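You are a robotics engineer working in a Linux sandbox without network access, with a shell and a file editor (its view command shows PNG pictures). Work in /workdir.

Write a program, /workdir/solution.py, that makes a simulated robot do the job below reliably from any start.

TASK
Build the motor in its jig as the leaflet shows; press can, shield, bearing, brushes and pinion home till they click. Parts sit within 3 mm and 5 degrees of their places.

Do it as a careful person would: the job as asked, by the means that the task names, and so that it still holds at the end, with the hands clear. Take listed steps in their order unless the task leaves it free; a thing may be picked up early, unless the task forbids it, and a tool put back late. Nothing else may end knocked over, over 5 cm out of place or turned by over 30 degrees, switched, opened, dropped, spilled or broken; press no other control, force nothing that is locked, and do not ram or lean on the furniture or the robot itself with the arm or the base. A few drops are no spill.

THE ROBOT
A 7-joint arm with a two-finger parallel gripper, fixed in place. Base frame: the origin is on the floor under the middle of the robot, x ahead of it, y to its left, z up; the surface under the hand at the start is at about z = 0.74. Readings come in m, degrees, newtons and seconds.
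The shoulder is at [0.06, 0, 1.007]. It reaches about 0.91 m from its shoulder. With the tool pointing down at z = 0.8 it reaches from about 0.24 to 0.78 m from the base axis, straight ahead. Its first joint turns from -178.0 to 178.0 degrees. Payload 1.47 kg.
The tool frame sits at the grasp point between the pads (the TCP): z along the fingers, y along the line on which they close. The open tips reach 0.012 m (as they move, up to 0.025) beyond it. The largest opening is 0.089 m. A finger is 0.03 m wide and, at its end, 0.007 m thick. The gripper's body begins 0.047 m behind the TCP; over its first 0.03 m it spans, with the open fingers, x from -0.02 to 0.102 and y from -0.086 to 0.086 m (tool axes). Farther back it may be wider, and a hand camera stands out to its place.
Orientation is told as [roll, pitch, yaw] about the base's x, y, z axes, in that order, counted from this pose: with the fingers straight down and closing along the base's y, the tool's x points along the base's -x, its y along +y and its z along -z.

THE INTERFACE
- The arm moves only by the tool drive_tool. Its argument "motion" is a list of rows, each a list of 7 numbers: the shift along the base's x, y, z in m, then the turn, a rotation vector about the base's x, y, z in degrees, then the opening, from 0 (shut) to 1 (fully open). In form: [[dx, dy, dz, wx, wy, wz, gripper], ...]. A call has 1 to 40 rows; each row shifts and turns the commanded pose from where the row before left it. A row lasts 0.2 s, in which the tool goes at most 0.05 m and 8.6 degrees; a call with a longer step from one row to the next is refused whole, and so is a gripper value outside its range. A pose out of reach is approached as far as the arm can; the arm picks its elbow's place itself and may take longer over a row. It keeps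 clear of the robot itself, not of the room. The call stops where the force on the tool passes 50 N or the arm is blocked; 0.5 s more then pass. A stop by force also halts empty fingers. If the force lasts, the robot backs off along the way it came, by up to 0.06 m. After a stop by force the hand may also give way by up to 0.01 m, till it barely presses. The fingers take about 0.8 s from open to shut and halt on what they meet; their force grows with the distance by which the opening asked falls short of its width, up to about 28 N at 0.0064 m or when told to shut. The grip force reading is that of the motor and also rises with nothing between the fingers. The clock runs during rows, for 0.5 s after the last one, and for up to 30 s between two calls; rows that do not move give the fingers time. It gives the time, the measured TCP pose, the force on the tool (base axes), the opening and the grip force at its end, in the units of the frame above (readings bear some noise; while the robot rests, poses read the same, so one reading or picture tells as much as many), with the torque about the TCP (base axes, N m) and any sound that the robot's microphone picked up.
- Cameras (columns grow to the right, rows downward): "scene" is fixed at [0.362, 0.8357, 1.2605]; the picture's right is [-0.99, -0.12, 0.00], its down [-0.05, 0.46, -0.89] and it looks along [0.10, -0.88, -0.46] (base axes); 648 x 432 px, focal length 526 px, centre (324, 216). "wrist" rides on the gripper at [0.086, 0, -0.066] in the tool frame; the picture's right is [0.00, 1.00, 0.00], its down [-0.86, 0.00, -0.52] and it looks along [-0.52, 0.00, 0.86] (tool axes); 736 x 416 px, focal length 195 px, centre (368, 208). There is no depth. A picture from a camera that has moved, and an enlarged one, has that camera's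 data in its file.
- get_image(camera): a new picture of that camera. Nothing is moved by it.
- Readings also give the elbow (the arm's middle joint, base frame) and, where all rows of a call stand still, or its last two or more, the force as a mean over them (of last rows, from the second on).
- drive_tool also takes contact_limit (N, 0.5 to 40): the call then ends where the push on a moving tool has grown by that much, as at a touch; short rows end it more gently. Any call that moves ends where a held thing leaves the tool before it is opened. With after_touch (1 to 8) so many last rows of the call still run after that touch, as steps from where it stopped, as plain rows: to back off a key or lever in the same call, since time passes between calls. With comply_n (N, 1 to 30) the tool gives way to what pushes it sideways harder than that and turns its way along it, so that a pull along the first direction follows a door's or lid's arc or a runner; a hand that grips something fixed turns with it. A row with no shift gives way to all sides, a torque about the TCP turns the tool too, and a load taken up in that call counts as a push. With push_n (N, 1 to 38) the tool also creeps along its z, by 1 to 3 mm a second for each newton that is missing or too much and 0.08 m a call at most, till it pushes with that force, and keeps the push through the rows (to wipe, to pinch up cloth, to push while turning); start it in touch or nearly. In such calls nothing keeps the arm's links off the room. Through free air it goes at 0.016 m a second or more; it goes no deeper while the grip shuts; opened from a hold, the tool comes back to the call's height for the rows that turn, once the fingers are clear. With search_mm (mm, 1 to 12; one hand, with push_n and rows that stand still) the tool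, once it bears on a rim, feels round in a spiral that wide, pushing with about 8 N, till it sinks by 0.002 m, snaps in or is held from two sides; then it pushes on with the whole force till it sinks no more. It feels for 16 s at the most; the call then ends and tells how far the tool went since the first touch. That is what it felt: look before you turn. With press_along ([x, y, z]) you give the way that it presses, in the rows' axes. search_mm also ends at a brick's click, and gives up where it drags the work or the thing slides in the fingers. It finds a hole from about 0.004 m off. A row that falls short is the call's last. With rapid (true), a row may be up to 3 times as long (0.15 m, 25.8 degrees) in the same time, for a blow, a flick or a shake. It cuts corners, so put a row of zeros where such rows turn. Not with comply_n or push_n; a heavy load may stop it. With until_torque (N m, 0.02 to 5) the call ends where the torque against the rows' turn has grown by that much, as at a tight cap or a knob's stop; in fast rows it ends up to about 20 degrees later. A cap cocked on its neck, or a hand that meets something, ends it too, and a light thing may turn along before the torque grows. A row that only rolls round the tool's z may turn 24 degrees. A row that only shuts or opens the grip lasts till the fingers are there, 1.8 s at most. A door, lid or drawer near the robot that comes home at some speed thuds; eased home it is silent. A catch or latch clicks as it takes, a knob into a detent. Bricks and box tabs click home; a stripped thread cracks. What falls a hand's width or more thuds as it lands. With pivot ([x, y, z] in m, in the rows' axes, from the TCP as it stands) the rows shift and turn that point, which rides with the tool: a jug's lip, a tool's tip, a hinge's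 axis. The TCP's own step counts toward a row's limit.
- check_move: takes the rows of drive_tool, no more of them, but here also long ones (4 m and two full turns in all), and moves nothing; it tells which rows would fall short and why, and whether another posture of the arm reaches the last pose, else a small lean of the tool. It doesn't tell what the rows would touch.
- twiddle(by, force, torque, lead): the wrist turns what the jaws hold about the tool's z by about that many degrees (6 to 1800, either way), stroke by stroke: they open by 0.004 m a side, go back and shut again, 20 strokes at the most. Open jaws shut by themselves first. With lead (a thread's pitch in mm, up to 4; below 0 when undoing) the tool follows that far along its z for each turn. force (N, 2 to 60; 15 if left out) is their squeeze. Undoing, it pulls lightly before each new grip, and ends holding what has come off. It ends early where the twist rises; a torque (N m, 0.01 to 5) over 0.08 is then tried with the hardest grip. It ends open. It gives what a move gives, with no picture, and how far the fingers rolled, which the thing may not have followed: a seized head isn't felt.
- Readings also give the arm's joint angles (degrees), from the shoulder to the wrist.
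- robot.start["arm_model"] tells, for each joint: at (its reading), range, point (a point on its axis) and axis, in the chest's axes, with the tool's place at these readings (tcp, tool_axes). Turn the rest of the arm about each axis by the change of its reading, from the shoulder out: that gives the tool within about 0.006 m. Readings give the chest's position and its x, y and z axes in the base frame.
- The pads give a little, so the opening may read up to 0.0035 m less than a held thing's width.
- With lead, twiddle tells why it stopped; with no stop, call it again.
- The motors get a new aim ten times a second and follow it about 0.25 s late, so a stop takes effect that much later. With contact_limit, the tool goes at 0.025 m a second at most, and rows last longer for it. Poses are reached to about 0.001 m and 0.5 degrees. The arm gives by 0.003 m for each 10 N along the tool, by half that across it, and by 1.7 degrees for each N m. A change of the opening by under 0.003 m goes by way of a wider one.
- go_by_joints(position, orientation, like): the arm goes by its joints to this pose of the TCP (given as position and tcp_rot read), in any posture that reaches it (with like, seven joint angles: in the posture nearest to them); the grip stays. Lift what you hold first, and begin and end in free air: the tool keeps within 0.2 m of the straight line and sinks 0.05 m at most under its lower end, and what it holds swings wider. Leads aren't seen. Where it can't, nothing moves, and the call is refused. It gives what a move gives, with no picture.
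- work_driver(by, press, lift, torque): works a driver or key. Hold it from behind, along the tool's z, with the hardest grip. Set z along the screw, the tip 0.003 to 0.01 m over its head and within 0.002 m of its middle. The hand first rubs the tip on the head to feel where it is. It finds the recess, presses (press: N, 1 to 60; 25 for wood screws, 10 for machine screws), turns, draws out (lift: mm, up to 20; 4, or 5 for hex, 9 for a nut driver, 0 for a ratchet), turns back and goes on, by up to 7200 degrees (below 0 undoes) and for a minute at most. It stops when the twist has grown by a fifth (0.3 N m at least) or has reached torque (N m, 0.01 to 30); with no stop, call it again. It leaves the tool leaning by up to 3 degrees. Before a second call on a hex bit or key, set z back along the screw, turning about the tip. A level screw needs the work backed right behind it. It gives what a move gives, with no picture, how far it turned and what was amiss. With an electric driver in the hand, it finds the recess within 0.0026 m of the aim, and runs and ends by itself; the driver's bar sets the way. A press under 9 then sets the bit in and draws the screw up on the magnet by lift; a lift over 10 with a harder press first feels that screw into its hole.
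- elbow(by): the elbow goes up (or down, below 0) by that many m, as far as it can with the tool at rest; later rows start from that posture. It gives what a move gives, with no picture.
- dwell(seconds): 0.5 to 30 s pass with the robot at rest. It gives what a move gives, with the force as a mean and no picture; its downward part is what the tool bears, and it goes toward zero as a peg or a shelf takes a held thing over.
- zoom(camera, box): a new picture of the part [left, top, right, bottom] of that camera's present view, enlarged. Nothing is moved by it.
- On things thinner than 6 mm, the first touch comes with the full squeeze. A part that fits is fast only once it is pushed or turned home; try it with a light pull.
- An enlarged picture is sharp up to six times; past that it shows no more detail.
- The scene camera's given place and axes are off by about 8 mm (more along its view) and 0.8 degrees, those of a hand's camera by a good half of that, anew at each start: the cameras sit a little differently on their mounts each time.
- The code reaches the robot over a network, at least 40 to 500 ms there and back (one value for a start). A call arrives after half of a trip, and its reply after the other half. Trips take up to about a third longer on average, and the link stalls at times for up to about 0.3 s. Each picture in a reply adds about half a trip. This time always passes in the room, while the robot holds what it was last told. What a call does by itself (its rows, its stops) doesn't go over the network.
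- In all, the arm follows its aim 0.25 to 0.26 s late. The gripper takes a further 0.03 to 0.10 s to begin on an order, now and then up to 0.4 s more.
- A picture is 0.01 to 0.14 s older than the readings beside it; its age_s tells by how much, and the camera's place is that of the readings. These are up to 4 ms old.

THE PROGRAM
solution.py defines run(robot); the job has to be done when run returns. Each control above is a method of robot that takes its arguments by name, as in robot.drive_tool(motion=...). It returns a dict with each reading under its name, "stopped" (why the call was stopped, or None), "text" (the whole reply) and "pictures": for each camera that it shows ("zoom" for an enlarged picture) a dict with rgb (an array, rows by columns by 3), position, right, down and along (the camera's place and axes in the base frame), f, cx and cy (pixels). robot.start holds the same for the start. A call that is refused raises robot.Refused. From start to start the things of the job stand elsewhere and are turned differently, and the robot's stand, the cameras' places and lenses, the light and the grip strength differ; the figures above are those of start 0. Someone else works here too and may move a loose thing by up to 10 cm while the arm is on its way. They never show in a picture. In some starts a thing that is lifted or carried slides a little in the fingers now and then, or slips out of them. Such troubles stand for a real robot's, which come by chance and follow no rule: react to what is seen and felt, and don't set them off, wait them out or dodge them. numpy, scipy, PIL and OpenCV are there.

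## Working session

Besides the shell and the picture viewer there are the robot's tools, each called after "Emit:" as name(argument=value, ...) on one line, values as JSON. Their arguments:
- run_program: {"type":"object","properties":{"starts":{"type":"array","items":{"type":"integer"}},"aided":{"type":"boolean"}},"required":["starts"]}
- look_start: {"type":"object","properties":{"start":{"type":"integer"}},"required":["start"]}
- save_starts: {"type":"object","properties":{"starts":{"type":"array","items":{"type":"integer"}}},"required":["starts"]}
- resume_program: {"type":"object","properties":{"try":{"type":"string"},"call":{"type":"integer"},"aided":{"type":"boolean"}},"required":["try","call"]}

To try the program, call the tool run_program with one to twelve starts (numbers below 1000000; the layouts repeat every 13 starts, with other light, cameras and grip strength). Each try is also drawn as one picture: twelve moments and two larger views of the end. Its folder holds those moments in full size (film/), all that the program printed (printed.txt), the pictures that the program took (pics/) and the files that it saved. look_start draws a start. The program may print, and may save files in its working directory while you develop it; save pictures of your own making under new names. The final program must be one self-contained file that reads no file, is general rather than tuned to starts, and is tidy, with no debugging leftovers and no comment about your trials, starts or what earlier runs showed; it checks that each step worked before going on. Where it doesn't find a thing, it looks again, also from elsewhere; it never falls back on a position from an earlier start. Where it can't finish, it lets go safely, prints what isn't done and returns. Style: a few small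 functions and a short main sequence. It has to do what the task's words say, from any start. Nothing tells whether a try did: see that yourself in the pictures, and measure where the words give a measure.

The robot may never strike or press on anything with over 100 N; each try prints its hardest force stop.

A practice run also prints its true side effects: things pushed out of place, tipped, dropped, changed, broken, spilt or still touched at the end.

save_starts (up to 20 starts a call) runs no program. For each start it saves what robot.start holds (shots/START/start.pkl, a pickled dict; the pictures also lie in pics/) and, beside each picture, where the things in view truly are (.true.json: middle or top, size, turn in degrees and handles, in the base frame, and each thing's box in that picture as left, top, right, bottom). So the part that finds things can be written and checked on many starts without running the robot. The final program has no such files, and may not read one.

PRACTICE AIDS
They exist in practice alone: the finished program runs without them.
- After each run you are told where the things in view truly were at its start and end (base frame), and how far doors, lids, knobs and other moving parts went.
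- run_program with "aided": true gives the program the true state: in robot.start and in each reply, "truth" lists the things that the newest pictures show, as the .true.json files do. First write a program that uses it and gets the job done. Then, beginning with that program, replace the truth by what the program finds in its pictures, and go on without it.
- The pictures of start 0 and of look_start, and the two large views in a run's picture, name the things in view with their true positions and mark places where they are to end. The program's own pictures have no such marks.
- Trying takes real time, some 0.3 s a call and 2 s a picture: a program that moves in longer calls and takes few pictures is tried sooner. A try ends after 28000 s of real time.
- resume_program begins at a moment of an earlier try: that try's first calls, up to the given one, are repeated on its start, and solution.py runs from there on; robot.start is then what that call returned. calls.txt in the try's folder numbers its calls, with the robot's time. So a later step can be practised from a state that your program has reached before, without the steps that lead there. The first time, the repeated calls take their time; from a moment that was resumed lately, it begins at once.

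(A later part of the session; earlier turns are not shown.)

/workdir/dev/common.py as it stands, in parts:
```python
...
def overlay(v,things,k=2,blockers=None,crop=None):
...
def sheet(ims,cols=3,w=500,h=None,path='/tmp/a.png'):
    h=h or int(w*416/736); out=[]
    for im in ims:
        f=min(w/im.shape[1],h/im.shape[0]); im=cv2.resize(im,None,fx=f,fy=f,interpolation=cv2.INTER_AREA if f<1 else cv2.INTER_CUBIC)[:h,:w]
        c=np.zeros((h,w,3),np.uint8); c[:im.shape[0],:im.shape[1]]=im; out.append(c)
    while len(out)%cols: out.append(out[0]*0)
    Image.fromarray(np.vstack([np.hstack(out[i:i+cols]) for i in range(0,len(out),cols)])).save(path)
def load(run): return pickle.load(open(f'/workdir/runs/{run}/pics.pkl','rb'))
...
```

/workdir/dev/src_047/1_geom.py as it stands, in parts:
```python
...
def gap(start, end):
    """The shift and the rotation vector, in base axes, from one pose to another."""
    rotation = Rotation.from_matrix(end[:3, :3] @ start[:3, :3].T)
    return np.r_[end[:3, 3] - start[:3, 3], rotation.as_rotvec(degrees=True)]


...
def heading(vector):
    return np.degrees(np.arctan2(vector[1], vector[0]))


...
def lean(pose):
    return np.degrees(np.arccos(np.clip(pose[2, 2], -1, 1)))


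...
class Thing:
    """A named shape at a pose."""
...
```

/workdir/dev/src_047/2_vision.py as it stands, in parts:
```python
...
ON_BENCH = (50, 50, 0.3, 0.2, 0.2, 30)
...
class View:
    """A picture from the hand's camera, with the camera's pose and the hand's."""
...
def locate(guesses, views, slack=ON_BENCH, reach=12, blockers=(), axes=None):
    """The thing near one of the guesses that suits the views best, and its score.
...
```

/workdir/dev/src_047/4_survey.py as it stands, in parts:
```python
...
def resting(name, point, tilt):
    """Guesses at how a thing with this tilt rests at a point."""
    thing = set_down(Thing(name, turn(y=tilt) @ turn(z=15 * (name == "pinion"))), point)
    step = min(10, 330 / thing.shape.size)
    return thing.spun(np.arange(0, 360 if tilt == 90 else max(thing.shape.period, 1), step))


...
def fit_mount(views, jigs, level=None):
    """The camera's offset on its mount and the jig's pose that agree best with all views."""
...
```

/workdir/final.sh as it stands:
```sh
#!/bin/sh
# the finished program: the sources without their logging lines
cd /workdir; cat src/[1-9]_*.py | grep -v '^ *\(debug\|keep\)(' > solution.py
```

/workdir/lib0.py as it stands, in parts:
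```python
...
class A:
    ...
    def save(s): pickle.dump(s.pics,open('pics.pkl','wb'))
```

View /workdir/runs/050_start76/film.png

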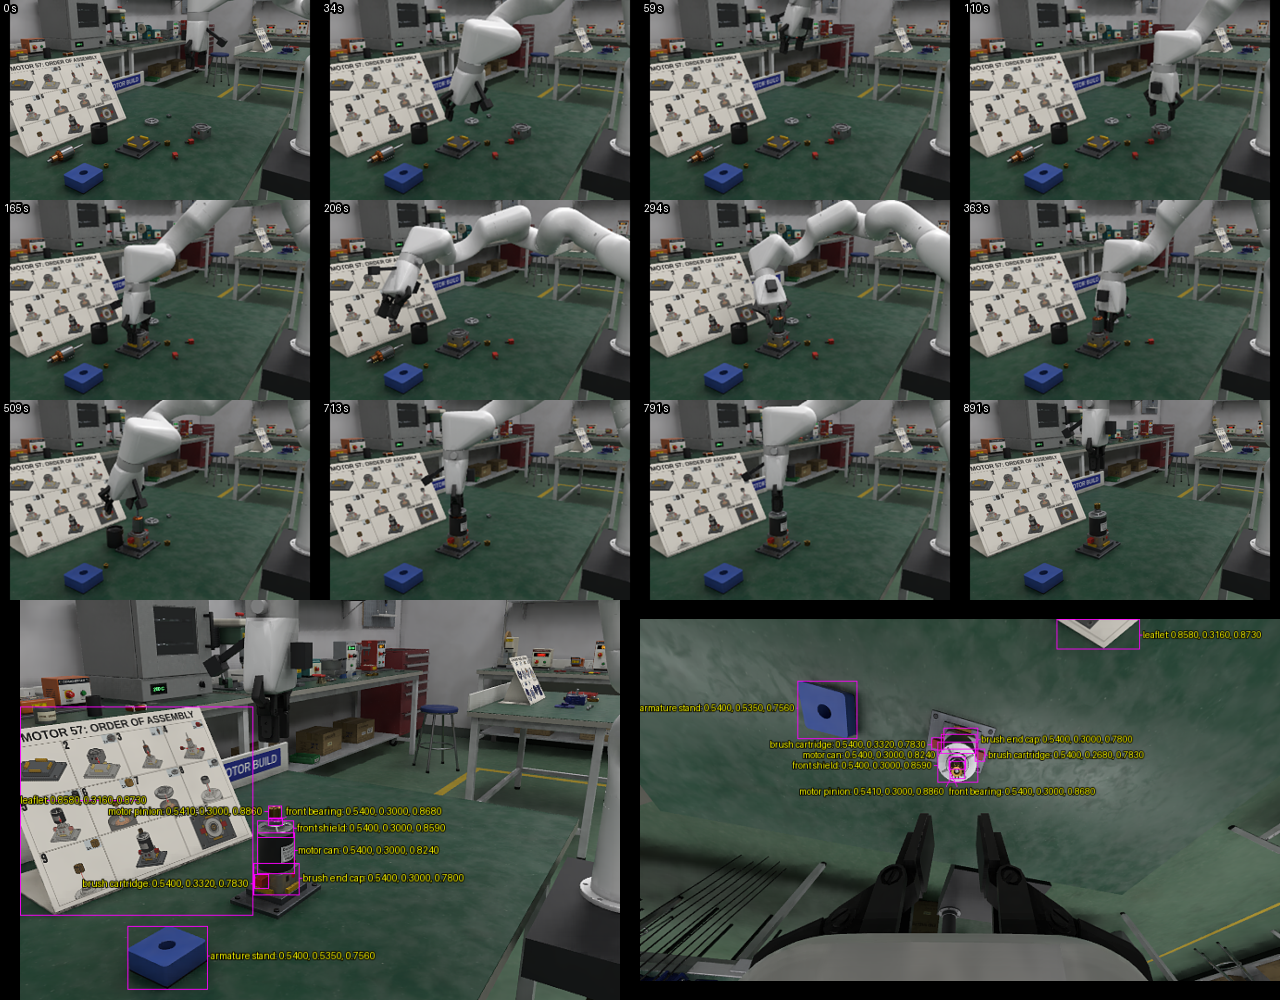

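```bash
cd /workdir && ./final.sh && awk 'length>110' solution.py | wc -l; grep -n "debug\|keep(\|open(\|pickle" solution.py; python3 -c "
import ast,builtins,importlib.util
src=open('solution.py').read()
t=ast.parse(src)
spec=importlib.util.spec_from_file_location('s','solution.py'); m=importlib.util.module_from_spec(spec); spec.loader.exec_module(m); print('import ok', len(src.splitlines()))
# unused top-level names
import re
names=[n.name for n in ast.walk(t) if isinstance(n,(ast.FunctionDef,ast.ClassDef))]+[x.id for n in t.body if isinstance(n,ast.Assign) for x in n.targets if isinstance(x,ast.Name)]
print([n for n in names if len(re.findall(r'\b'+n+r'\b',src))<2])
"; python3 -m pyflakes solution.py 2>&1 | head; grep -n "#" solution.py | grep -v -- "-----"; cp solution.py dev/final_051.py
```

```text
0
import ok 1501
['run']
python3.13: No module named pyflakes
674:# The tilts at which a part may rest, the usual one first; some parts are alike at both ends.
677:# Where the search for the jig begins.
902:# Where on its axis a part is pinched, how wide it is there, how far below that the fingers
903:# reach, and how far the hand rolls round the axis to reach a far, lying part; the best come first.
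1245:# Each part's height in the jig, the turn that leaves it as good, and the length of its way in.
1250:# How hard a part is pushed; a harder push on top of the motor can pry the can off the cap.
1253:# How far from home a part is let go: one that clicks in the grip can jerk the can off the cap.
1255:# Where the fingertips are when they have pressed a part home.
1376:        home = home @ shift(y=3.7)  # one fingertip bears on the shaft's end, which would part the two
```

Emit:
run_program(starts=[88,89,90,91,92,93,94,95,96,97,98,99])

```text
start 88: the program ran to its end; ended at 844 s after 454 calls; force stops 0; side effects: none; picture: runs/051_start88/film.png
truly, at the start (base frame, m): brush end cap middle [0.423, 0.375, 0.76], turned -73.0 degrees; wound armature middle [0.66, 0.425, 0.759], turned 153.0 degrees; brass spacer middle [0.621, 0.14, 0.745], turned -177.0 degrees; motor can middle [0.675, 0.287, 0.77], turned -24.0 degrees; front shield middle [0.416, 0.217, 0.749], turned 10.0 degrees; front bearing middle [0.492, -0.003, 0.745], turned -7.0 degrees; brush cartridge middle [0.54, 0.16, 0.747], turned 3.0 degrees; brush cartridge middle [0.518, 0.088, 0.747], turned -8.0 degrees; motor pinion middle [0.678, 0.133, 0.748], turned -140.0 degrees; armature stand middle [0.54, 0.535, 0.756], turned -90.0 degrees
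truly, at the end (base frame, m): brush end cap middle [0.54, 0.3, 0.78], turned 90.0 degrees; wound armature middle [0.54, 0.3, 0.827], turned 113.0 degrees; motor can middle [0.54, 0.3, 0.824], turned -90.0 degrees; front shield middle [0.54, 0.3, 0.859], turned 89.0 degrees; front bearing middle [0.54, 0.3, 0.868], turned -72.0 degrees; brush cartridge middle [0.54, 0.332, 0.783], turned -180.0 degrees; brush cartridge middle [0.54, 0.269, 0.783], turned 0.0 degrees; motor pinion middle [0.54, 0.3, 0.886], turned -118.0 degrees; armature stand middle [0.54, 0.535, 0.756], turned -90.0 degrees; leaflet middle [0.864, 0.36, 0.873], turned -82.0 degrees
a move was stopped in row 8: the held thing left the tool; the commanded pose is now the measured one
a move was stopped in row 8: the held thing left the tool; the commanded pose is now the measured one

start 89: the program ran to its end; ended at 708 s after 428 calls; force stops 0; side effects: none; picture: runs/051_start89/film.png
truly, at the start (base frame, m): brush end cap middle [0.406, 0.1, 0.76], turned 171.0 degrees; wound armature middle [0.685, 0.473, 0.759], turned -1.0 degrees; brass spacer middle [0.546, 0.447, 0.745], turned -148.0 degrees; motor can middle [0.685, 0.33, 0.77], turned 17.0 degrees; front shield middle [0.623, 0.1, 0.749], turned 81.0 degrees; front bearing middle [0.6, 0.002, 0.745], turned 12.0 degrees; brush cartridge middle [0.402, 0.296, 0.747], turned 45.0 degrees; brush cartridge middle [0.413, 0.182, 0.747], turned -41.0 degrees; motor pinion middle [0.47, 0.232, 0.748], turned 100.0 degrees
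truly, at the end (base frame, m): brush end cap middle [0.54, 0.3, 0.78], turned 90.0 degrees; wound armature middle [0.54, 0.3, 0.827], turned -120.0 degrees; motor can middle [0.54, 0.3, 0.824], turned -90.0 degrees; front shield middle [0.54, 0.3, 0.859], turned 90.0 degrees; front bearing middle [0.54, 0.3, 0.868], turned 132.0 degrees; brush cartridge middle [0.54, 0.268, 0.783], turned 0.0 degrees; brush cartridge middle [0.54, 0.331, 0.783], turned 180.0 degrees; motor pinion middle [0.54, 0.3, 0.886], turned 120.0 degrees; armature stand middle [0.54, 0.535, 0.756], turned -90.0 degrees; leaflet middle [0.858, 0.316, 0.873], turned -97.0 degrees
the cap is no longer where it was

start 90: the program ran to its end; ended at 781 s after 392 calls; force stops 0; side effects: none; picture: runs/051_start90/film.png
truly, at the start (base frame, m): brush end cap middle [0.462, 0.334, 0.76], turned -98.0 degrees; wound armature middle [0.652, 0.25, 0.759], turned 93.0 degrees; brass spacer middle [0.669, 0.089, 0.745], turned -69.0 degrees; motor can middle [0.712, 0.387, 0.77], turned 140.0 degrees; front shield middle [0.71, 0.165, 0.749], turned -116.0 degrees; front bearing middle [0.277, 0.131, 0.745], turned -58.0 degrees; brush cartridge middle [0.505, 0.063, 0.747], turned -20.0 degrees; brush cartridge middle [0.48, -0.013, 0.747], turned 0.0 degrees; motor pinion middle [0.549, 0.089, 0.748], turned 24.0 degrees; armature stand middle [0.54, 0.435, 0.756], turned -90.0 degrees
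truly, at the end (base frame, m): brush end cap middle [0.54, 0.2, 0.78], turned 90.0 degrees; wound armature middle [0.54, 0.2, 0.827], turned 115.0 degrees; motor can middle [0.54, 0.2, 0.824], turned -90.0 degrees; front shield middle [0.54, 0.2, 0.859], turned 90.0 degrees; front bearing middle [0.54, 0.2, 0.868], turned 48.0 degrees; brush cartridge middle [0.54, 0.231, 0.783], turned 180.0 degrees; brush cartridge middle [0.54, 0.168, 0.783], turned 0.0 degrees; motor pinion middle [0.54, 0.2, 0.886], turned 92.0 degrees; armature stand middle [0.54, 0.435, 0.756], turned -90.0 degrees; leaflet middle [0.887, 0.237, 0.873], turned -88.0 degrees

start 91: the program ran to its end; ended at 901 s after 434 calls; force stops 0; side effects: none; picture: runs/051_start91/film.png
truly, at the start (base frame, m): brush end cap middle [0.704, 0.183, 0.76], turned 150.0 degrees; wound armature middle [0.467, 0.084, 0.759], turned 46.0 degrees; brass spacer middle [0.382, 0.28, 0.745], turned -165.0 degrees; motor can middle [0.449, 0.202, 0.77], turned 42.0 degrees; front shield middle [0.574, 0.235, 0.749], turned -38.0 degrees; front bearing middle [0.683, -0.131, 0.745], turned 128.0 degrees; brush cartridge middle [0.568, -0.07, 0.747], turned -30.0 degrees; brush cartridge middle [0.491, -0.025, 0.747], turned -23.0 degrees; motor pinion middle [0.642, 0.107, 0.748], turned 71.0 degrees; armature stand middle [0.54, 0.335, 0.756], turned -90.0 degrees
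truly, at the end (base frame, m): brush end cap middle [0.54, 0.1, 0.78], turned 90.0 degrees; wound armature middle [0.54, 0.1, 0.827], turned 33.0 degrees; motor can middle [0.54, 0.1, 0.824], turned -90.0 degrees; front shield middle [0.54, 0.1, 0.859], turned 0.0 degrees; front bearing middle [0.54, 0.1, 0.868], turned -127.0 degrees; brush cartridge middle [0.54, 0.069, 0.783], turned 0.0 degrees; brush cartridge middle [0.54, 0.131, 0.783], turned 180.0 degrees; motor pinion middle [0.54, 0.1, 0.886], turned 118.0 degrees; armature stand middle [0.54, 0.335, 0.756], turned -90.0 degrees; leaflet middle [0.868, 0.114, 0.873], turned -92.0 degrees
a move was stopped in row 14: the held thing left the tool; the commanded pose is now the measured one
the armature is no longer where it was
the pinion is no longer where it was

start 92: the program ran to its end; ended at 708 s after 364 calls; force stops 0; side effects: none; picture: runs/051_start92/film.png
truly, at the start (base frame, m): brush end cap middle [0.457, 0.281, 0.76], turned -123.0 degrees; wound armature middle [0.662, 0.245, 0.759], turned -165.0 degrees; brass spacer middle [0.506, -0.155, 0.745], turned 3.0 degrees; motor can middle [0.425, 0.067, 0.77], turned 136.0 degrees; front shield middle [0.675, 0.088, 0.749], turned -140.0 degrees; front bearing middle [0.381, 0.174, 0.745], turned -145.0 degrees; brush cartridge middle [0.607, 0.007, 0.747], turned 13.0 degrees; brush cartridge middle [0.586, -0.087, 0.747], turned -2.0 degrees; motor pinion middle [0.547, 0.045, 0.748], turned 100.0 degrees; armature stand middle [0.54, 0.385, 0.756], turned -90.0 degrees
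truly, at the end (base frame, m): brush end cap middle [0.54, 0.15, 0.78], turned 90.0 degrees; wound armature middle [0.54, 0.15, 0.827], turned -44.0 degrees; motor can middle [0.54, 0.15, 0.824], turned -90.0 degrees; front shield middle [0.54, 0.15, 0.859], turned -89.0 degrees; front bearing middle [0.54, 0.15, 0.868], turned -39.0 degrees; brush cartridge middle [0.54, 0.181, 0.783], turned 180.0 degrees; brush cartridge middle [0.54, 0.118, 0.783], turned 0.0 degrees; motor pinion middle [0.54, 0.15, 0.886], turned 152.0 degrees; armature stand middle [0.54, 0.385, 0.756], turned -90.0 degrees; leaflet middle [0.899, 0.017, 0.873], turned -86.0 degrees

start 93: the program ran to its end; ended at 692 s after 397 calls; force stops 0; side effects: none; picture: runs/051_start93/film.png
truly, at the start (base frame, m): brush end cap middle [0.692, -0.01, 0.76], turned -114.0 degrees; wound armature middle [0.487, 0.035, 0.759], turned 6.0 degrees; brass spacer middle [0.532, 0.259, 0.745], turned 142.0 degrees; motor can middle [0.74, 0.126, 0.77], turned -125.0 degrees; front shield middle [0.73, 0.261, 0.749], turned -64.0 degrees; front bearing middle [0.466, -0.069, 0.745], turned 83.0 degrees; brush cartridge middle [0.62, 0.051, 0.747], turned -10.0 degrees; brush cartridge middle [0.616, -0.052, 0.747], turned -23.0 degrees; motor pinion middle [0.605, -0.002, 0.748], turned 84.0 degrees
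truly, at the end (base frame, m): brush end cap middle [0.59, 0.15, 0.78], turned 90.0 degrees; wound armature middle [0.59, 0.15, 0.827], turned -135.0 degrees; motor can middle [0.59, 0.15, 0.824], turned -90.0 degrees; front shield middle [0.59, 0.15, 0.859], turned 0.0 degrees; front bearing middle [0.59, 0.15, 0.868], turned -169.0 degrees; brush cartridge middle [0.59, 0.181, 0.783], turned 180.0 degrees; brush cartridge middle [0.59, 0.118, 0.783], turned 0.0 degrees; motor pinion middle [0.59, 0.15, 0.886], turned 121.0 degrees; armature stand middle [0.59, 0.385, 0.756], turned -90.0 degrees; leaflet middle [0.908, 0.128, 0.873], turned -92.0 degrees

start 94: the program ran to its end; ended at 811 s after 417 calls; force stops 0; side effects: none; picture: runs/051_start94/film.png
truly, at the start (base frame, m): brush end cap middle [0.548, 0.268, 0.76], turned -108.0 degrees; wound armature middle [0.675, 0.189, 0.759], turned -25.0 degrees; brass spacer middle [0.498, 0.168, 0.745], turned 175.0 degrees; motor can middle [0.738, 0.363, 0.77], turned -126.0 degrees; front shield middle [0.573, -0.111, 0.749], turned -63.0 degrees; front bearing middle [0.709, 0.042, 0.745], turned -167.0 degrees; brush cartridge middle [0.437, 0.063, 0.747], turned -8.0 degrees; brush cartridge middle [0.585, -0.005, 0.747], turned 6.0 degrees; motor pinion middle [0.652, 0.026, 0.748], turned -144.0 degrees
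truly, at the end (base frame, m): brush end cap middle [0.59, 0.15, 0.78], turned 90.0 degrees; wound armature middle [0.59, 0.15, 0.827], turned -105.0 degrees; motor can middle [0.59, 0.15, 0.824], turned -90.0 degrees; front shield middle [0.59, 0.15, 0.859], turned 1.0 degrees; front bearing middle [0.59, 0.15, 0.868], turned -64.0 degrees; brush cartridge middle [0.59, 0.118, 0.783], turned 0.0 degrees; brush cartridge middle [0.59, 0.181, 0.783], turned 180.0 degrees; motor pinion middle [0.59, 0.15, 0.886], turned -88.0 degrees; armature stand middle [0.59, 0.385, 0.756], turned -90.0 degrees; leaflet middle [0.889, 0.023, 0.873], turned -101.0 degrees

start 95: the program ran to its end; ended at 674 s after 395 calls; force stops 0; side effects: none; picture: runs/051_start95/film.png
truly, at the start (base frame, m): brush end cap middle [0.396, 0.269, 0.76], turned -69.0 degrees; wound armature middle [0.412, 0.14, 0.759], turned -166.0 degrees; brass spacer middle [0.584, 0.2, 0.745], turned -120.0 degrees; motor can middle [0.653, 0.226, 0.77], turned 174.0 degrees; front shield middle [0.524, -0.222, 0.749], turned 114.0 degrees; front bearing middle [0.494, 0.201, 0.745], turned -7.0 degrees; brush cartridge middle [0.627, -0.051, 0.747], turned 14.0 degrees; brush cartridge middle [0.525, -0.072, 0.747], turned -11.0 degrees; motor pinion middle [0.737, 0.081, 0.748], turned 55.0 degrees
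truly, at the end (base frame, m): brush end cap middle [0.54, 0.1, 0.78], turned -90.0 degrees; wound armature middle [0.54, 0.1, 0.827], turned -75.0 degrees; motor can middle [0.54, 0.1, 0.824], turned -90.0 degrees; front shield middle [0.54, 0.1, 0.859], turned 91.0 degrees; front bearing middle [0.54, 0.1, 0.868], turned -53.0 degrees; brush cartridge middle [0.54, 0.068, 0.783], turned 0.0 degrees; brush cartridge middle [0.54, 0.131, 0.783], turned -180.0 degrees; motor pinion middle [0.54, 0.1, 0.886], turned -87.0 degrees; armature stand middle [0.54, 0.335, 0.756], turned -90.0 degrees; leaflet middle [0.869, 0.223, 0.873], turned -89.0 degrees

start 96: the program ran to its end; ended at 746 s after 441 calls; force stops 0; side effects: none; picture: runs/051_start96/film.png
truly, at the start (base frame, m): brush end cap middle [0.393, 0.149, 0.76], turned -163.0 degrees; wound armature middle [0.593, 0.162, 0.778], turned 87.0 degrees; brass spacer middle [0.633, -0.012, 0.745], turned -125.0 degrees; motor can middle [0.765, 0.144, 0.77], turned 72.0 degrees; front shield middle [0.679, -0.162, 0.749], turned 99.0 degrees; front bearing middle [0.502, -0.077, 0.745], turned -31.0 degrees; brush cartridge middle [0.662, 0.037, 0.747], turned 4.0 degrees; brush cartridge middle [0.418, 0.041, 0.747], turned -27.0 degrees; motor pinion middle [0.448, -0.1, 0.748], turned -23.0 degrees; armature stand middle [0.59, 0.385, 0.756], turned -90.0 degrees
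truly, at the end (base frame, m): brush end cap middle [0.59, 0.15, 0.78], turned 90.0 degrees; wound armature middle [0.59, 0.15, 0.827], turned -118.0 degrees; brass spacer middle [0.59, 0.149, 0.857], turned -34.0 degrees; motor can middle [0.59, 0.15, 0.824], turned -87.0 degrees; front shield middle [0.627, 0.067, 0.754], turned 119.0 degrees; front bearing middle [0.502, -0.077, 0.745], turned -31.0 degrees; brush cartridge middle [0.59, 0.118, 0.783], turned 0.0 degrees; motor pinion middle [0.448, -0.1, 0.748], turned -23.0 degrees; leaflet middle [0.968, 0.047, 0.873], turned -90.0 degrees; armature stand middle [0.59, 0.385, 0.756], turned -90.0 degrees
a move was stopped in row 17: the held thing left the tool; the commanded pose is now the measured one
the shield is no longer where it was
the shield is no longer where it was
the shield is no longer where it was
the shield is no longer where it was
the shield is no longer where it was
the shield is no longer where it was
the shield is no longer where it was
the shield is no longer where it was
the shield cannot be made out in the fingers
the shield could not be fitted; not done: shield, bearing, pinion

start 97: the program ran to its end; ended at 802 s after 421 calls; force stops 0; side effects: none; picture: runs/051_start97/film.png
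truly, at the start (base frame, m): brush end cap middle [0.649, 0.271, 0.76], turned -86.0 degrees; wound armature middle [0.674, 0.591, 0.759], turned -162.0 degrees; brass spacer middle [0.419, 0.284, 0.745], turned 50.0 degrees; motor can middle [0.596, 0.414, 0.77], turned -122.0 degrees; front shield middle [0.402, 0.104, 0.749], turned -138.0 degrees; front bearing middle [0.438, 0.332, 0.745], turned 103.0 degrees; brush cartridge middle [0.51, 0.19, 0.747], turned -7.0 degrees; brush cartridge middle [0.511, 0.066, 0.747], turned 4.0 degrees; motor pinion middle [0.388, 0.346, 0.748], turned 157.0 degrees
truly, at the end (base frame, m): brush end cap middle [0.54, 0.3, 0.78], turned -90.0 degrees; wound armature middle [0.54, 0.3, 0.827], turned -51.0 degrees; motor can middle [0.54, 0.3, 0.824], turned -90.0 degrees; front shield middle [0.54, 0.3, 0.859], turned -91.0 degrees; front bearing middle [0.54, 0.3, 0.868], turned -168.0 degrees; brush cartridge middle [0.54, 0.331, 0.783], turned 180.0 degrees; brush cartridge middle [0.54, 0.269, 0.783], turned 0.0 degrees; motor pinion middle [0.54, 0.3, 0.886], turned -123.0 degrees; armature stand middle [0.54, 0.535, 0.756], turned -90.0 degrees; leaflet middle [0.875, 0.2, 0.873], turned -95.0 degrees

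start 98: the program ran to its end; ended at 741 s after 415 calls; force stops 0; side effects: none; picture: runs/051_start98/film.png
truly, at the start (base frame, m): brush end cap middle [0.443, 0.261, 0.76], turned -125.0 degrees; wound armature middle [0.59, 0.342, 0.759], turned -43.0 degrees; brass spacer middle [0.67, -0.012, 0.745], turned 16.0 degrees; motor can middle [0.735, 0.329, 0.77], turned 138.0 degrees; front shield middle [0.476, 0.152, 0.749], turned 74.0 degrees; front bearing middle [0.734, -0.083, 0.745], turned 144.0 degrees; brush cartridge middle [0.526, 0.061, 0.747], turned 32.0 degrees; brush cartridge middle [0.442, 0.05, 0.747], turned -30.0 degrees; motor pinion middle [0.682, 0.164, 0.748], turned 8.0 degrees; armature stand middle [0.59, 0.435, 0.756], turned -90.0 degrees
truly, at the end (base frame, m): brush end cap middle [0.59, 0.2, 0.78], turned -90.0 degrees; wound armature middle [0.59, 0.2, 0.827], turned -15.0 degrees; motor can middle [0.59, 0.2, 0.824], turned -89.0 degrees; front shield middle [0.59, 0.2, 0.859], turned 0.0 degrees; front bearing middle [0.59, 0.2, 0.868], turned -114.0 degrees; brush cartridge middle [0.59, 0.168, 0.783], turned 0.0 degrees; brush cartridge middle [0.59, 0.231, 0.783], turned -180.0 degrees; motor pinion middle [0.59, 0.2, 0.886], turned 62.0 degrees; armature stand middle [0.59, 0.435, 0.756], turned -90.0 degrees; leaflet middle [0.926, 0.159, 0.873], turned -92.0 degrees
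the cap is no longer where it was

start 99: the program ran to its end; ended at 641 s after 380 calls; force stops 0; side effects: none; picture: runs/051_start99/film.png
truly, at the start (base frame, m): brush end cap middle [0.42, 0.236, 0.76], turned 106.0 degrees; wound armature middle [0.328, 0.356, 0.759], turned -49.0 degrees; brass spacer middle [0.647, 0.28, 0.745], turned -53.0 degrees; motor can middle [0.694, 0.141, 0.77], turned -99.0 degrees; front shield middle [0.628, -0.024, 0.749], turned -35.0 degrees; front bearing middle [0.455, 0.107, 0.745], turned -55.0 degrees; brush cartridge middle [0.381, 0.135, 0.747], turned -26.0 degrees; brush cartridge middle [0.554, 0.079, 0.747], turned -16.0 degrees; motor pinion middle [0.575, -0.102, 0.748], turned -170.0 degrees; leaflet middle [0.878, 0.07, 0.873], turned -83.0 degrees
truly, at the end (base frame, m): brush end cap middle [0.54, 0.2, 0.78], turned 90.0 degrees; wound armature middle [0.54, 0.2, 0.827], turned -45.0 degrees; motor can middle [0.54, 0.2, 0.824], turned -91.0 degrees; front shield middle [0.54, 0.2, 0.859], turned 0.0 degrees; front bearing middle [0.54, 0.2, 0.868], turned 53.0 degrees; brush cartridge middle [0.54, 0.231, 0.783], turned 180.0 degrees; brush cartridge middle [0.54, 0.168, 0.783], turned 0.0 degrees; motor pinion middle [0.54, 0.2, 0.886], turned -118.0 degrees; armature stand middle [0.54, 0.435, 0.756], turned -90.0 degrees; leaflet middle [0.878, 0.07, 0.873], turned -83.0 degrees
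```

```bash
cd /workdir; ls runs/051_start96 runs/051_start96/pics | tail -50; grep -n "left the tool" runs/051_start96/calls.txt | cut -c1-300; sed -n 300,345p runs/051_start96/calls.txt | cut -c1-200
```

```text
424_zoom.json
424_zoom.png
427_zoom.json
427_zoom.png
432_zoom.json
432_zoom.png
433_zoom.json
433_zoom.png
434_zoom.json
434_zoom.png
436_zoom.json
436_zoom.png
439_zoom.json
439_zoom.png
443_zoom.json
443_zoom.png
444_zoom.json
444_zoom.png
445_zoom.json
445_zoom.png
446_zoom.json
446_zoom.png
448_zoom.json
448_zoom.png
451_zoom.json
451_zoom.png
456_zoom.json
456_zoom.png
457_zoom.json
457_zoom.png
458_zoom.json
458_zoom.png
459_zoom.json
459_zoom.png
461_zoom.json
461_zoom.png
464_zoom.json
464_zoom.png
468_zoom.json
468_zoom.png
469_zoom.json
469_zoom.png
470_zoom.json
470_zoom.png
472_zoom.json
472_zoom.png
475_zoom.json
475_zoom.png
484_zoom.json
484_zoom.png
300 523.2 s drive_tool
301 524.5 s drive_tool
302 525.7 s drive_tool
303 526.9 s drive_tool
304 528.1 s drive_tool
305 529.3 s drive_tool
306 530.6 s drive_tool
307 531.8 s drive_tool
308 533.0 s drive_tool
309 534.2 s drive_tool
310 535.4 s drive_tool
311 537.2 s drive_tool
312 538.4 s drive_tool
313 540.1 s go_by_joints
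314 541.3 s drive_tool
315 541.4 s zoom
316 549.4 s drive_tool
317 549.5 s zoom
318 552.1 s drive_tool
319 558.3 s drive_tool
320 558.4 s zoom
321 559.8 s drive_tool
322 562.4 s drive_tool
323 563.8 s drive_tool
324 567.9 s drive_tool
325 569.7 s drive_tool
326 571.5 s drive_tool
327 572.5 s drive_tool
328 573.8 s go_by_joints
329 575.0 s drive_tool
330 575.1 s zoom
331 575.3 s zoom
332 575.5 s zoom
333 580.8 s drive_tool
334 580.9 s zoom
335 583.1 s drive_tool
336 586.2 s drive_tool
337 586.3 s zoom
338 588.5 s drive_tool
339 590.5 s go_by_joints
340 591.8 s drive_tool
341 591.9 s zoom
342 592.1 s zoom
343 592.4 s zoom
344 594.2 s zoom
345 597.7 s drive_tool
```

View /workdir/runs/051_start96/film.png

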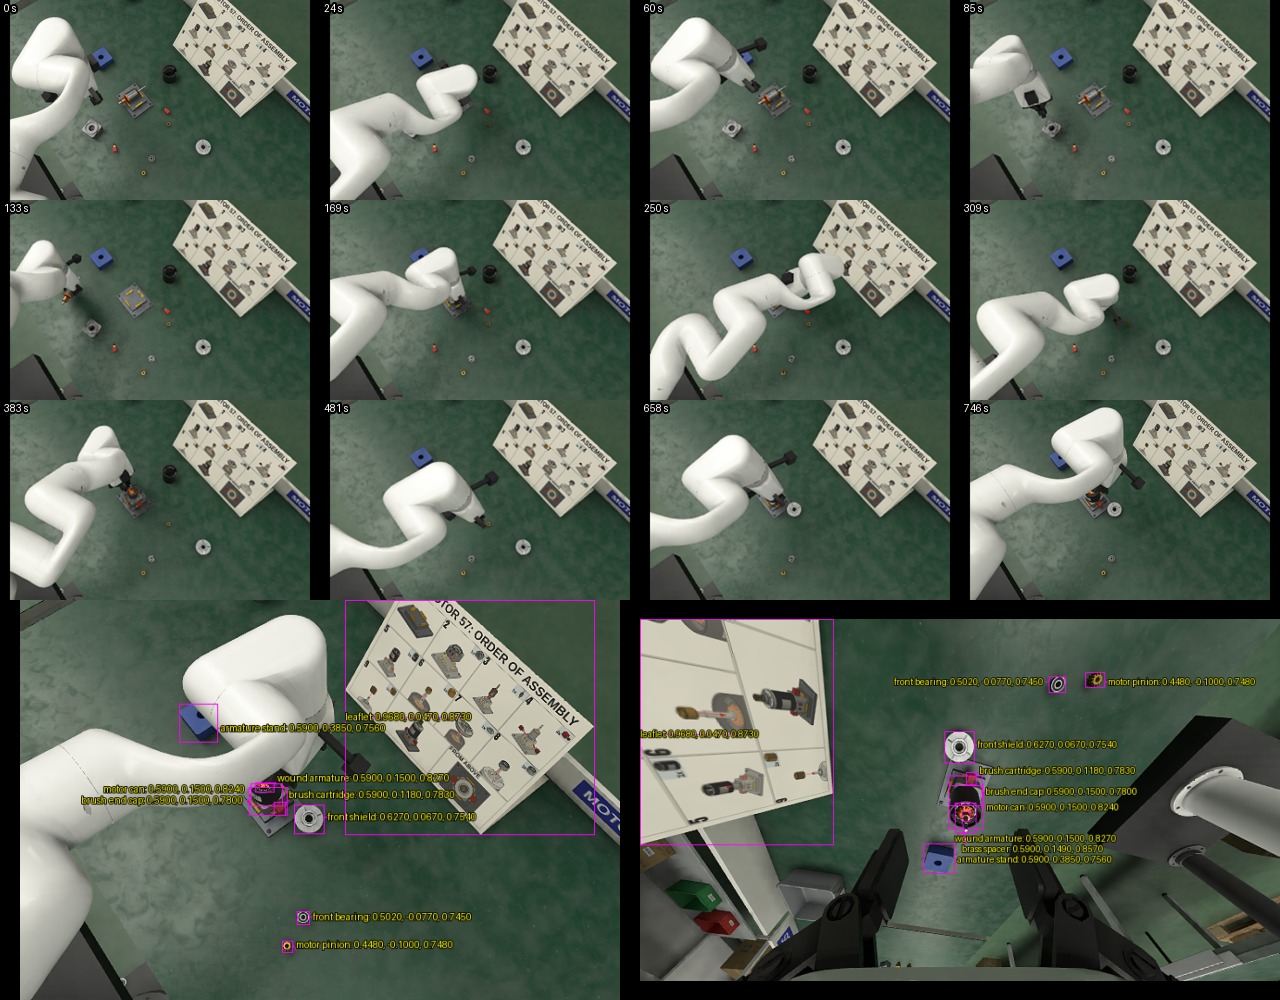

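```bash
cd /workdir && python3 -c "
from PIL import Image
import glob
fs=sorted(glob.glob('runs/051_start96/pics/*_zoom.png'))
print([f.split('/')[-1][:3] for f in fs[-50:]])
sel=fs[-12:]
W=Image.new('RGB',(4*400,3*300))
for i,f in enumerate(sel):
    im=Image.open(f); im.thumbnail((400,300)); W.paste(im,(i%4*400,i//4*300))
W.save('/tmp/m.png')
"; cat dev/off.py; cat res.sh; cat dev/tail_res.py
```

```text
['362', '373', '374', '375', '377', '380', '384', '385', '387', '388', '390', '393', '397', '398', '399', '401', '404', '409', '410', '411', '413', '416', '420', '421', '422', '424', '427', '432', '433', '434', '436', '439', '443', '444', '445', '446', '448', '451', '456', '457', '458', '459', '461', '464', '468', '469', '470', '472', '475', '484']
exec(open('/workdir/dev/common.py').read())
class Fake:
    Refused=Exception
    def __init__(s,start): s.start=start
def offline(path):
    st=pickle.load(open(path,'rb')); return load_state(Fake(st['start']),path)
#!/bin/sh
# res.sh RUN N COUNT : build a program that resumes from runs/RUN/state_N.pkl and fits COUNT parts
cd /workdir; sed "s#STATEPATH#$1/state_$2.pkl#; s#COUNT#$3#" dev/tail_res.py > dev/tail_x.py; ./build.sh dev/head.py dev/tail_x.py

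_attempt=attempt
def attempt(b,name):
    save_state(b,name); return _attempt(b,name)
def run(robot):
    b=load_state(robot,'/workdir/runs/STATEPATH')
    try:
        for name in ORDER[len(b.built)-1:][:COUNT]: fit_part(b,name)
    finally: dump(); debug('END cpu',round(time.process_time()))
```

View /tmp/m.png

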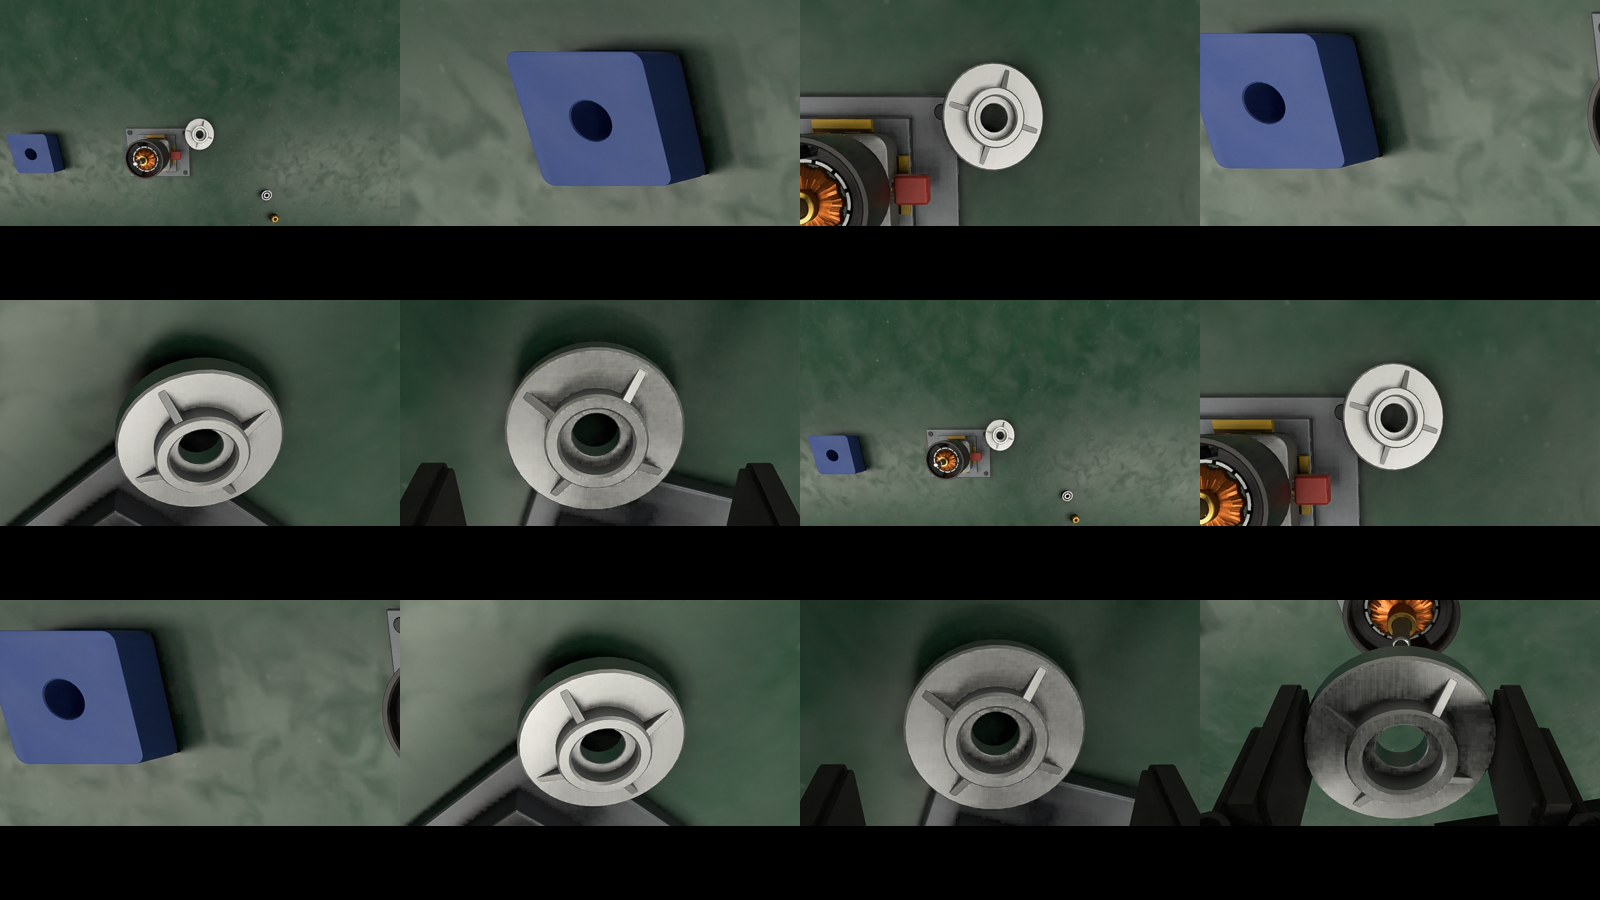

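```bash
cd /workdir; cat dev/common.py dev/ed.py; cat runs/051_start96/pics/461_zoom.json; ls runs/051_start96/pics | head -30 | tr '\n' ' '
```

```text
import pickle,glob,numpy as np,sys,time
src=''.join(open(f).read() for f in sorted(glob.glob('/workdir/src/[1-9]_*.py')))
src+=open("/workdir/dev/head.py").read()
exec(compile(src,'/workdir/solution.py','exec'))
from PIL import Image
np.set_printoptions(suppress=True,precision=2,linewidth=200)
def mkview(q,mount=None): return View(q,q.get('mount',np.eye(4)) if mount is None else mount,q['tool'],q['width'])
def overlay(v,things,k=2,blockers=None,crop=None):
    im=cv2.resize(v.rgb,None,fx=k,fy=k,interpolation=cv2.INTER_CUBIC); allp=[]
    for t in things:
        bl=[b for b in (things if blockers is None else blockers) if b is not t]
        p,n=v.edges(t,bl)
        if len(p)==0: continue
        px=(v.project(carry(t.pose,p))+.5)*k-.5; su=v.support(t,bl); allp.append(px)
        for q,s in zip(px,su): cv2.circle(im,(int(q[0]*16),int(q[1]*16)),20,(0,255,0) if s>.4 else (255,255,0) if s>0 else (255,0,255),-1,cv2.LINE_AA,4)
    if crop and allp:
        a=np.vstack(allp); lo=(a.min(0)-crop).clip(0).astype(int); hi=(a.max(0)+crop).astype(int); im=im[lo[1]:hi[1],lo[0]:hi[0]]
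    return im
def sheet(ims,cols=3,w=500,h=None,path='/tmp/a.png'):
    h=h or int(w*416/736); out=[]
    for im in ims:
        f=min(w/im.shape[1],h/im.shape[0]); im=cv2.resize(im,None,fx=f,fy=f,interpolation=cv2.INTER_AREA if f<1 else cv2.INTER_CUBIC)[:h,:w]
        c=np.zeros((h,w,3),np.uint8); c[:im.shape[0],:im.shape[1]]=im; out.append(c)
    while len(out)%cols: out.append(out[0]*0)
    Image.fromarray(np.vstack([np.hstack(out[i:i+cols]) for i in range(0,len(out),cols)])).save(path)
def load(run): return pickle.load(open(f'/workdir/runs/{run}/pics.pkl','rb'))
def things(q): return [Thing(n,p) for n,p in q['things']]
import os; os.chdir('/workdir')
def sub(path,a,b,n=1):
    s=open(path).read(); assert s.count(a)>=1,(path,a)
    if n==1: assert s.count(a)==1,(path,a,s.count(a))
    open(path,'w').write(s.replace(a,b))
def between(path,a,b,new):
    s=open(path).read(); i=s.index(a); j=s.index(b,i) if b else len(s); open(path,'w').write(s[:i]+new+s[j:])
{"position": [0.7273, -0.0311, 0.8908], "right": [-0.6937, -0.7203, 0.0003], "down": [-0.393, 0.3788, 0.8378], "along": [-0.6037, 0.5811, -0.5459], "f": 1016.1, "cx": 381.0, "cy": 462.8, "age_s": 0.045}000_scene.json 000_scene.png 000_wrist.json 000_wrist.png 004_zoom.json 004_zoom.png 007_zoom.json 007_zoom.png 011_zoom.json 011_zoom.png 014_zoom.json 014_zoom.png 018_zoom.json 018_zoom.png 022_zoom.json 022_zoom.png 025_zoom.json 025_zoom.png 030_zoom.json 030_zoom.png 031_zoom.json 031_zoom.png 032_zoom.json 032_zoom.png 034_zoom.json 034_zoom.png 035_zoom.json 035_zoom.png 036_zoom.json 036_zoom.png 
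```

```bash
cd /workdir && cat > dev/t30.py <<'E'
exec(open('/workdir/dev/common.py').read())
import json
np.set_printoptions(suppress=True,precision=1)
st=pickle.load(open(sorted(glob.glob('runs/050_start83/state_*.pkl'))[0],'rb'))
def pic(n,mount=np.eye(4),run='051_start96'):
    p=json.load(open(f'runs/{run}/pics/{n:03d}_zoom.json')); p['rgb']=np.array(Image.open(f'runs/{run}/pics/{n:03d}_zoom.png').convert('RGB'))
    v=View(p,mount,np.eye(4),70); v.tool=v.given@inv(st['camera']); return v
jig=Thing('jig',st['jig'])
views=[pic(n) for n in (7,11,14,18,22,25)]
jigs=[locate([jig],[v],(30,30,30,3,3,5),reach=20) for v in views]; print([round(f,2) for _,f in jigs])
mount,pose,err=fit_mount(views,[j for j,_ in jigs],740.); print(gap(np.eye(4),mount),gap(np.eye(4),pose),err)
jig=Thing('jig',pose)
if __name__=='__main__':
  s,f=locate(resting('shield',(627,67,740),0),[pic(458,mount)],ON_BENCH,20,[jig]); print('id',s.middle,f)
  ims=[]
  for n in 458,461,464,472,475:
    v=pic(n,mount)
    a,fa=locate([s],[v],reach=5,blockers=[jig])
    for slack in (50,50,8,15,15,30),:
        b,fb=locate([s],[v],slack,10,[jig]); c,fc=locate([b],[v],slack,10,[jig])
        print(n,'flat',a.middle,round(fa,2),'| free',b.middle,round(lean(b.pose),1),round(heading(b.pose[:,2])),round(fb,2),'| again',c.middle,round(lean(c.pose),1),round(heading(c.pose[:,2])),round(fc,2))
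    ims.append(overlay(v,[c],crop=30))
  sheet(ims,5,300,300)
E
python3 dev/t30.py
```

```text
[np.float64(0.6), np.float64(0.62), np.float64(0.64), np.float64(0.63), np.float64(0.72), np.float64(0.54)]
[ 0.2  0.5  5.2  0.   0.2 -0.1] [590.2 150.3 740.    0.    0.    0.2] 0.23589737526332044
id [626.5  68.2 749.5] 0.8134013625222031
458 flat [626.5  68.1 749.5] 0.82 | free [626.5  68.7 753.3] 10.9 -91 0.89 | again [626.5  68.7 753.5] 11.1 -91 0.89
461 flat [624.1  68.5 749.5] 0.47 | free [625.   68.9 749.5] 4.0 -153 0.49 | again [625.4  68.8 749.6] 5.3 -159 0.5
464 flat [626.2  68.5 749.5] 0.37 | free [625.4  70.8 751.5] 7.5 -66 0.51 | again [625.7  70.8 751.7] 11.8 -83 0.66
472 flat [623.9  68.6 749.5] 0.47 | free [625.3  68.7 751. ] 5.0 -126 0.51 | again [626.   68.6 753.9] 11.0 -90 0.86
475 flat [625.5  69.4 749.5] 0.37 | free [625.8  69.  751.9] 2.7 -69 0.44 | again [626.1  68.8 754.1] 10.8 -90 0.82
```

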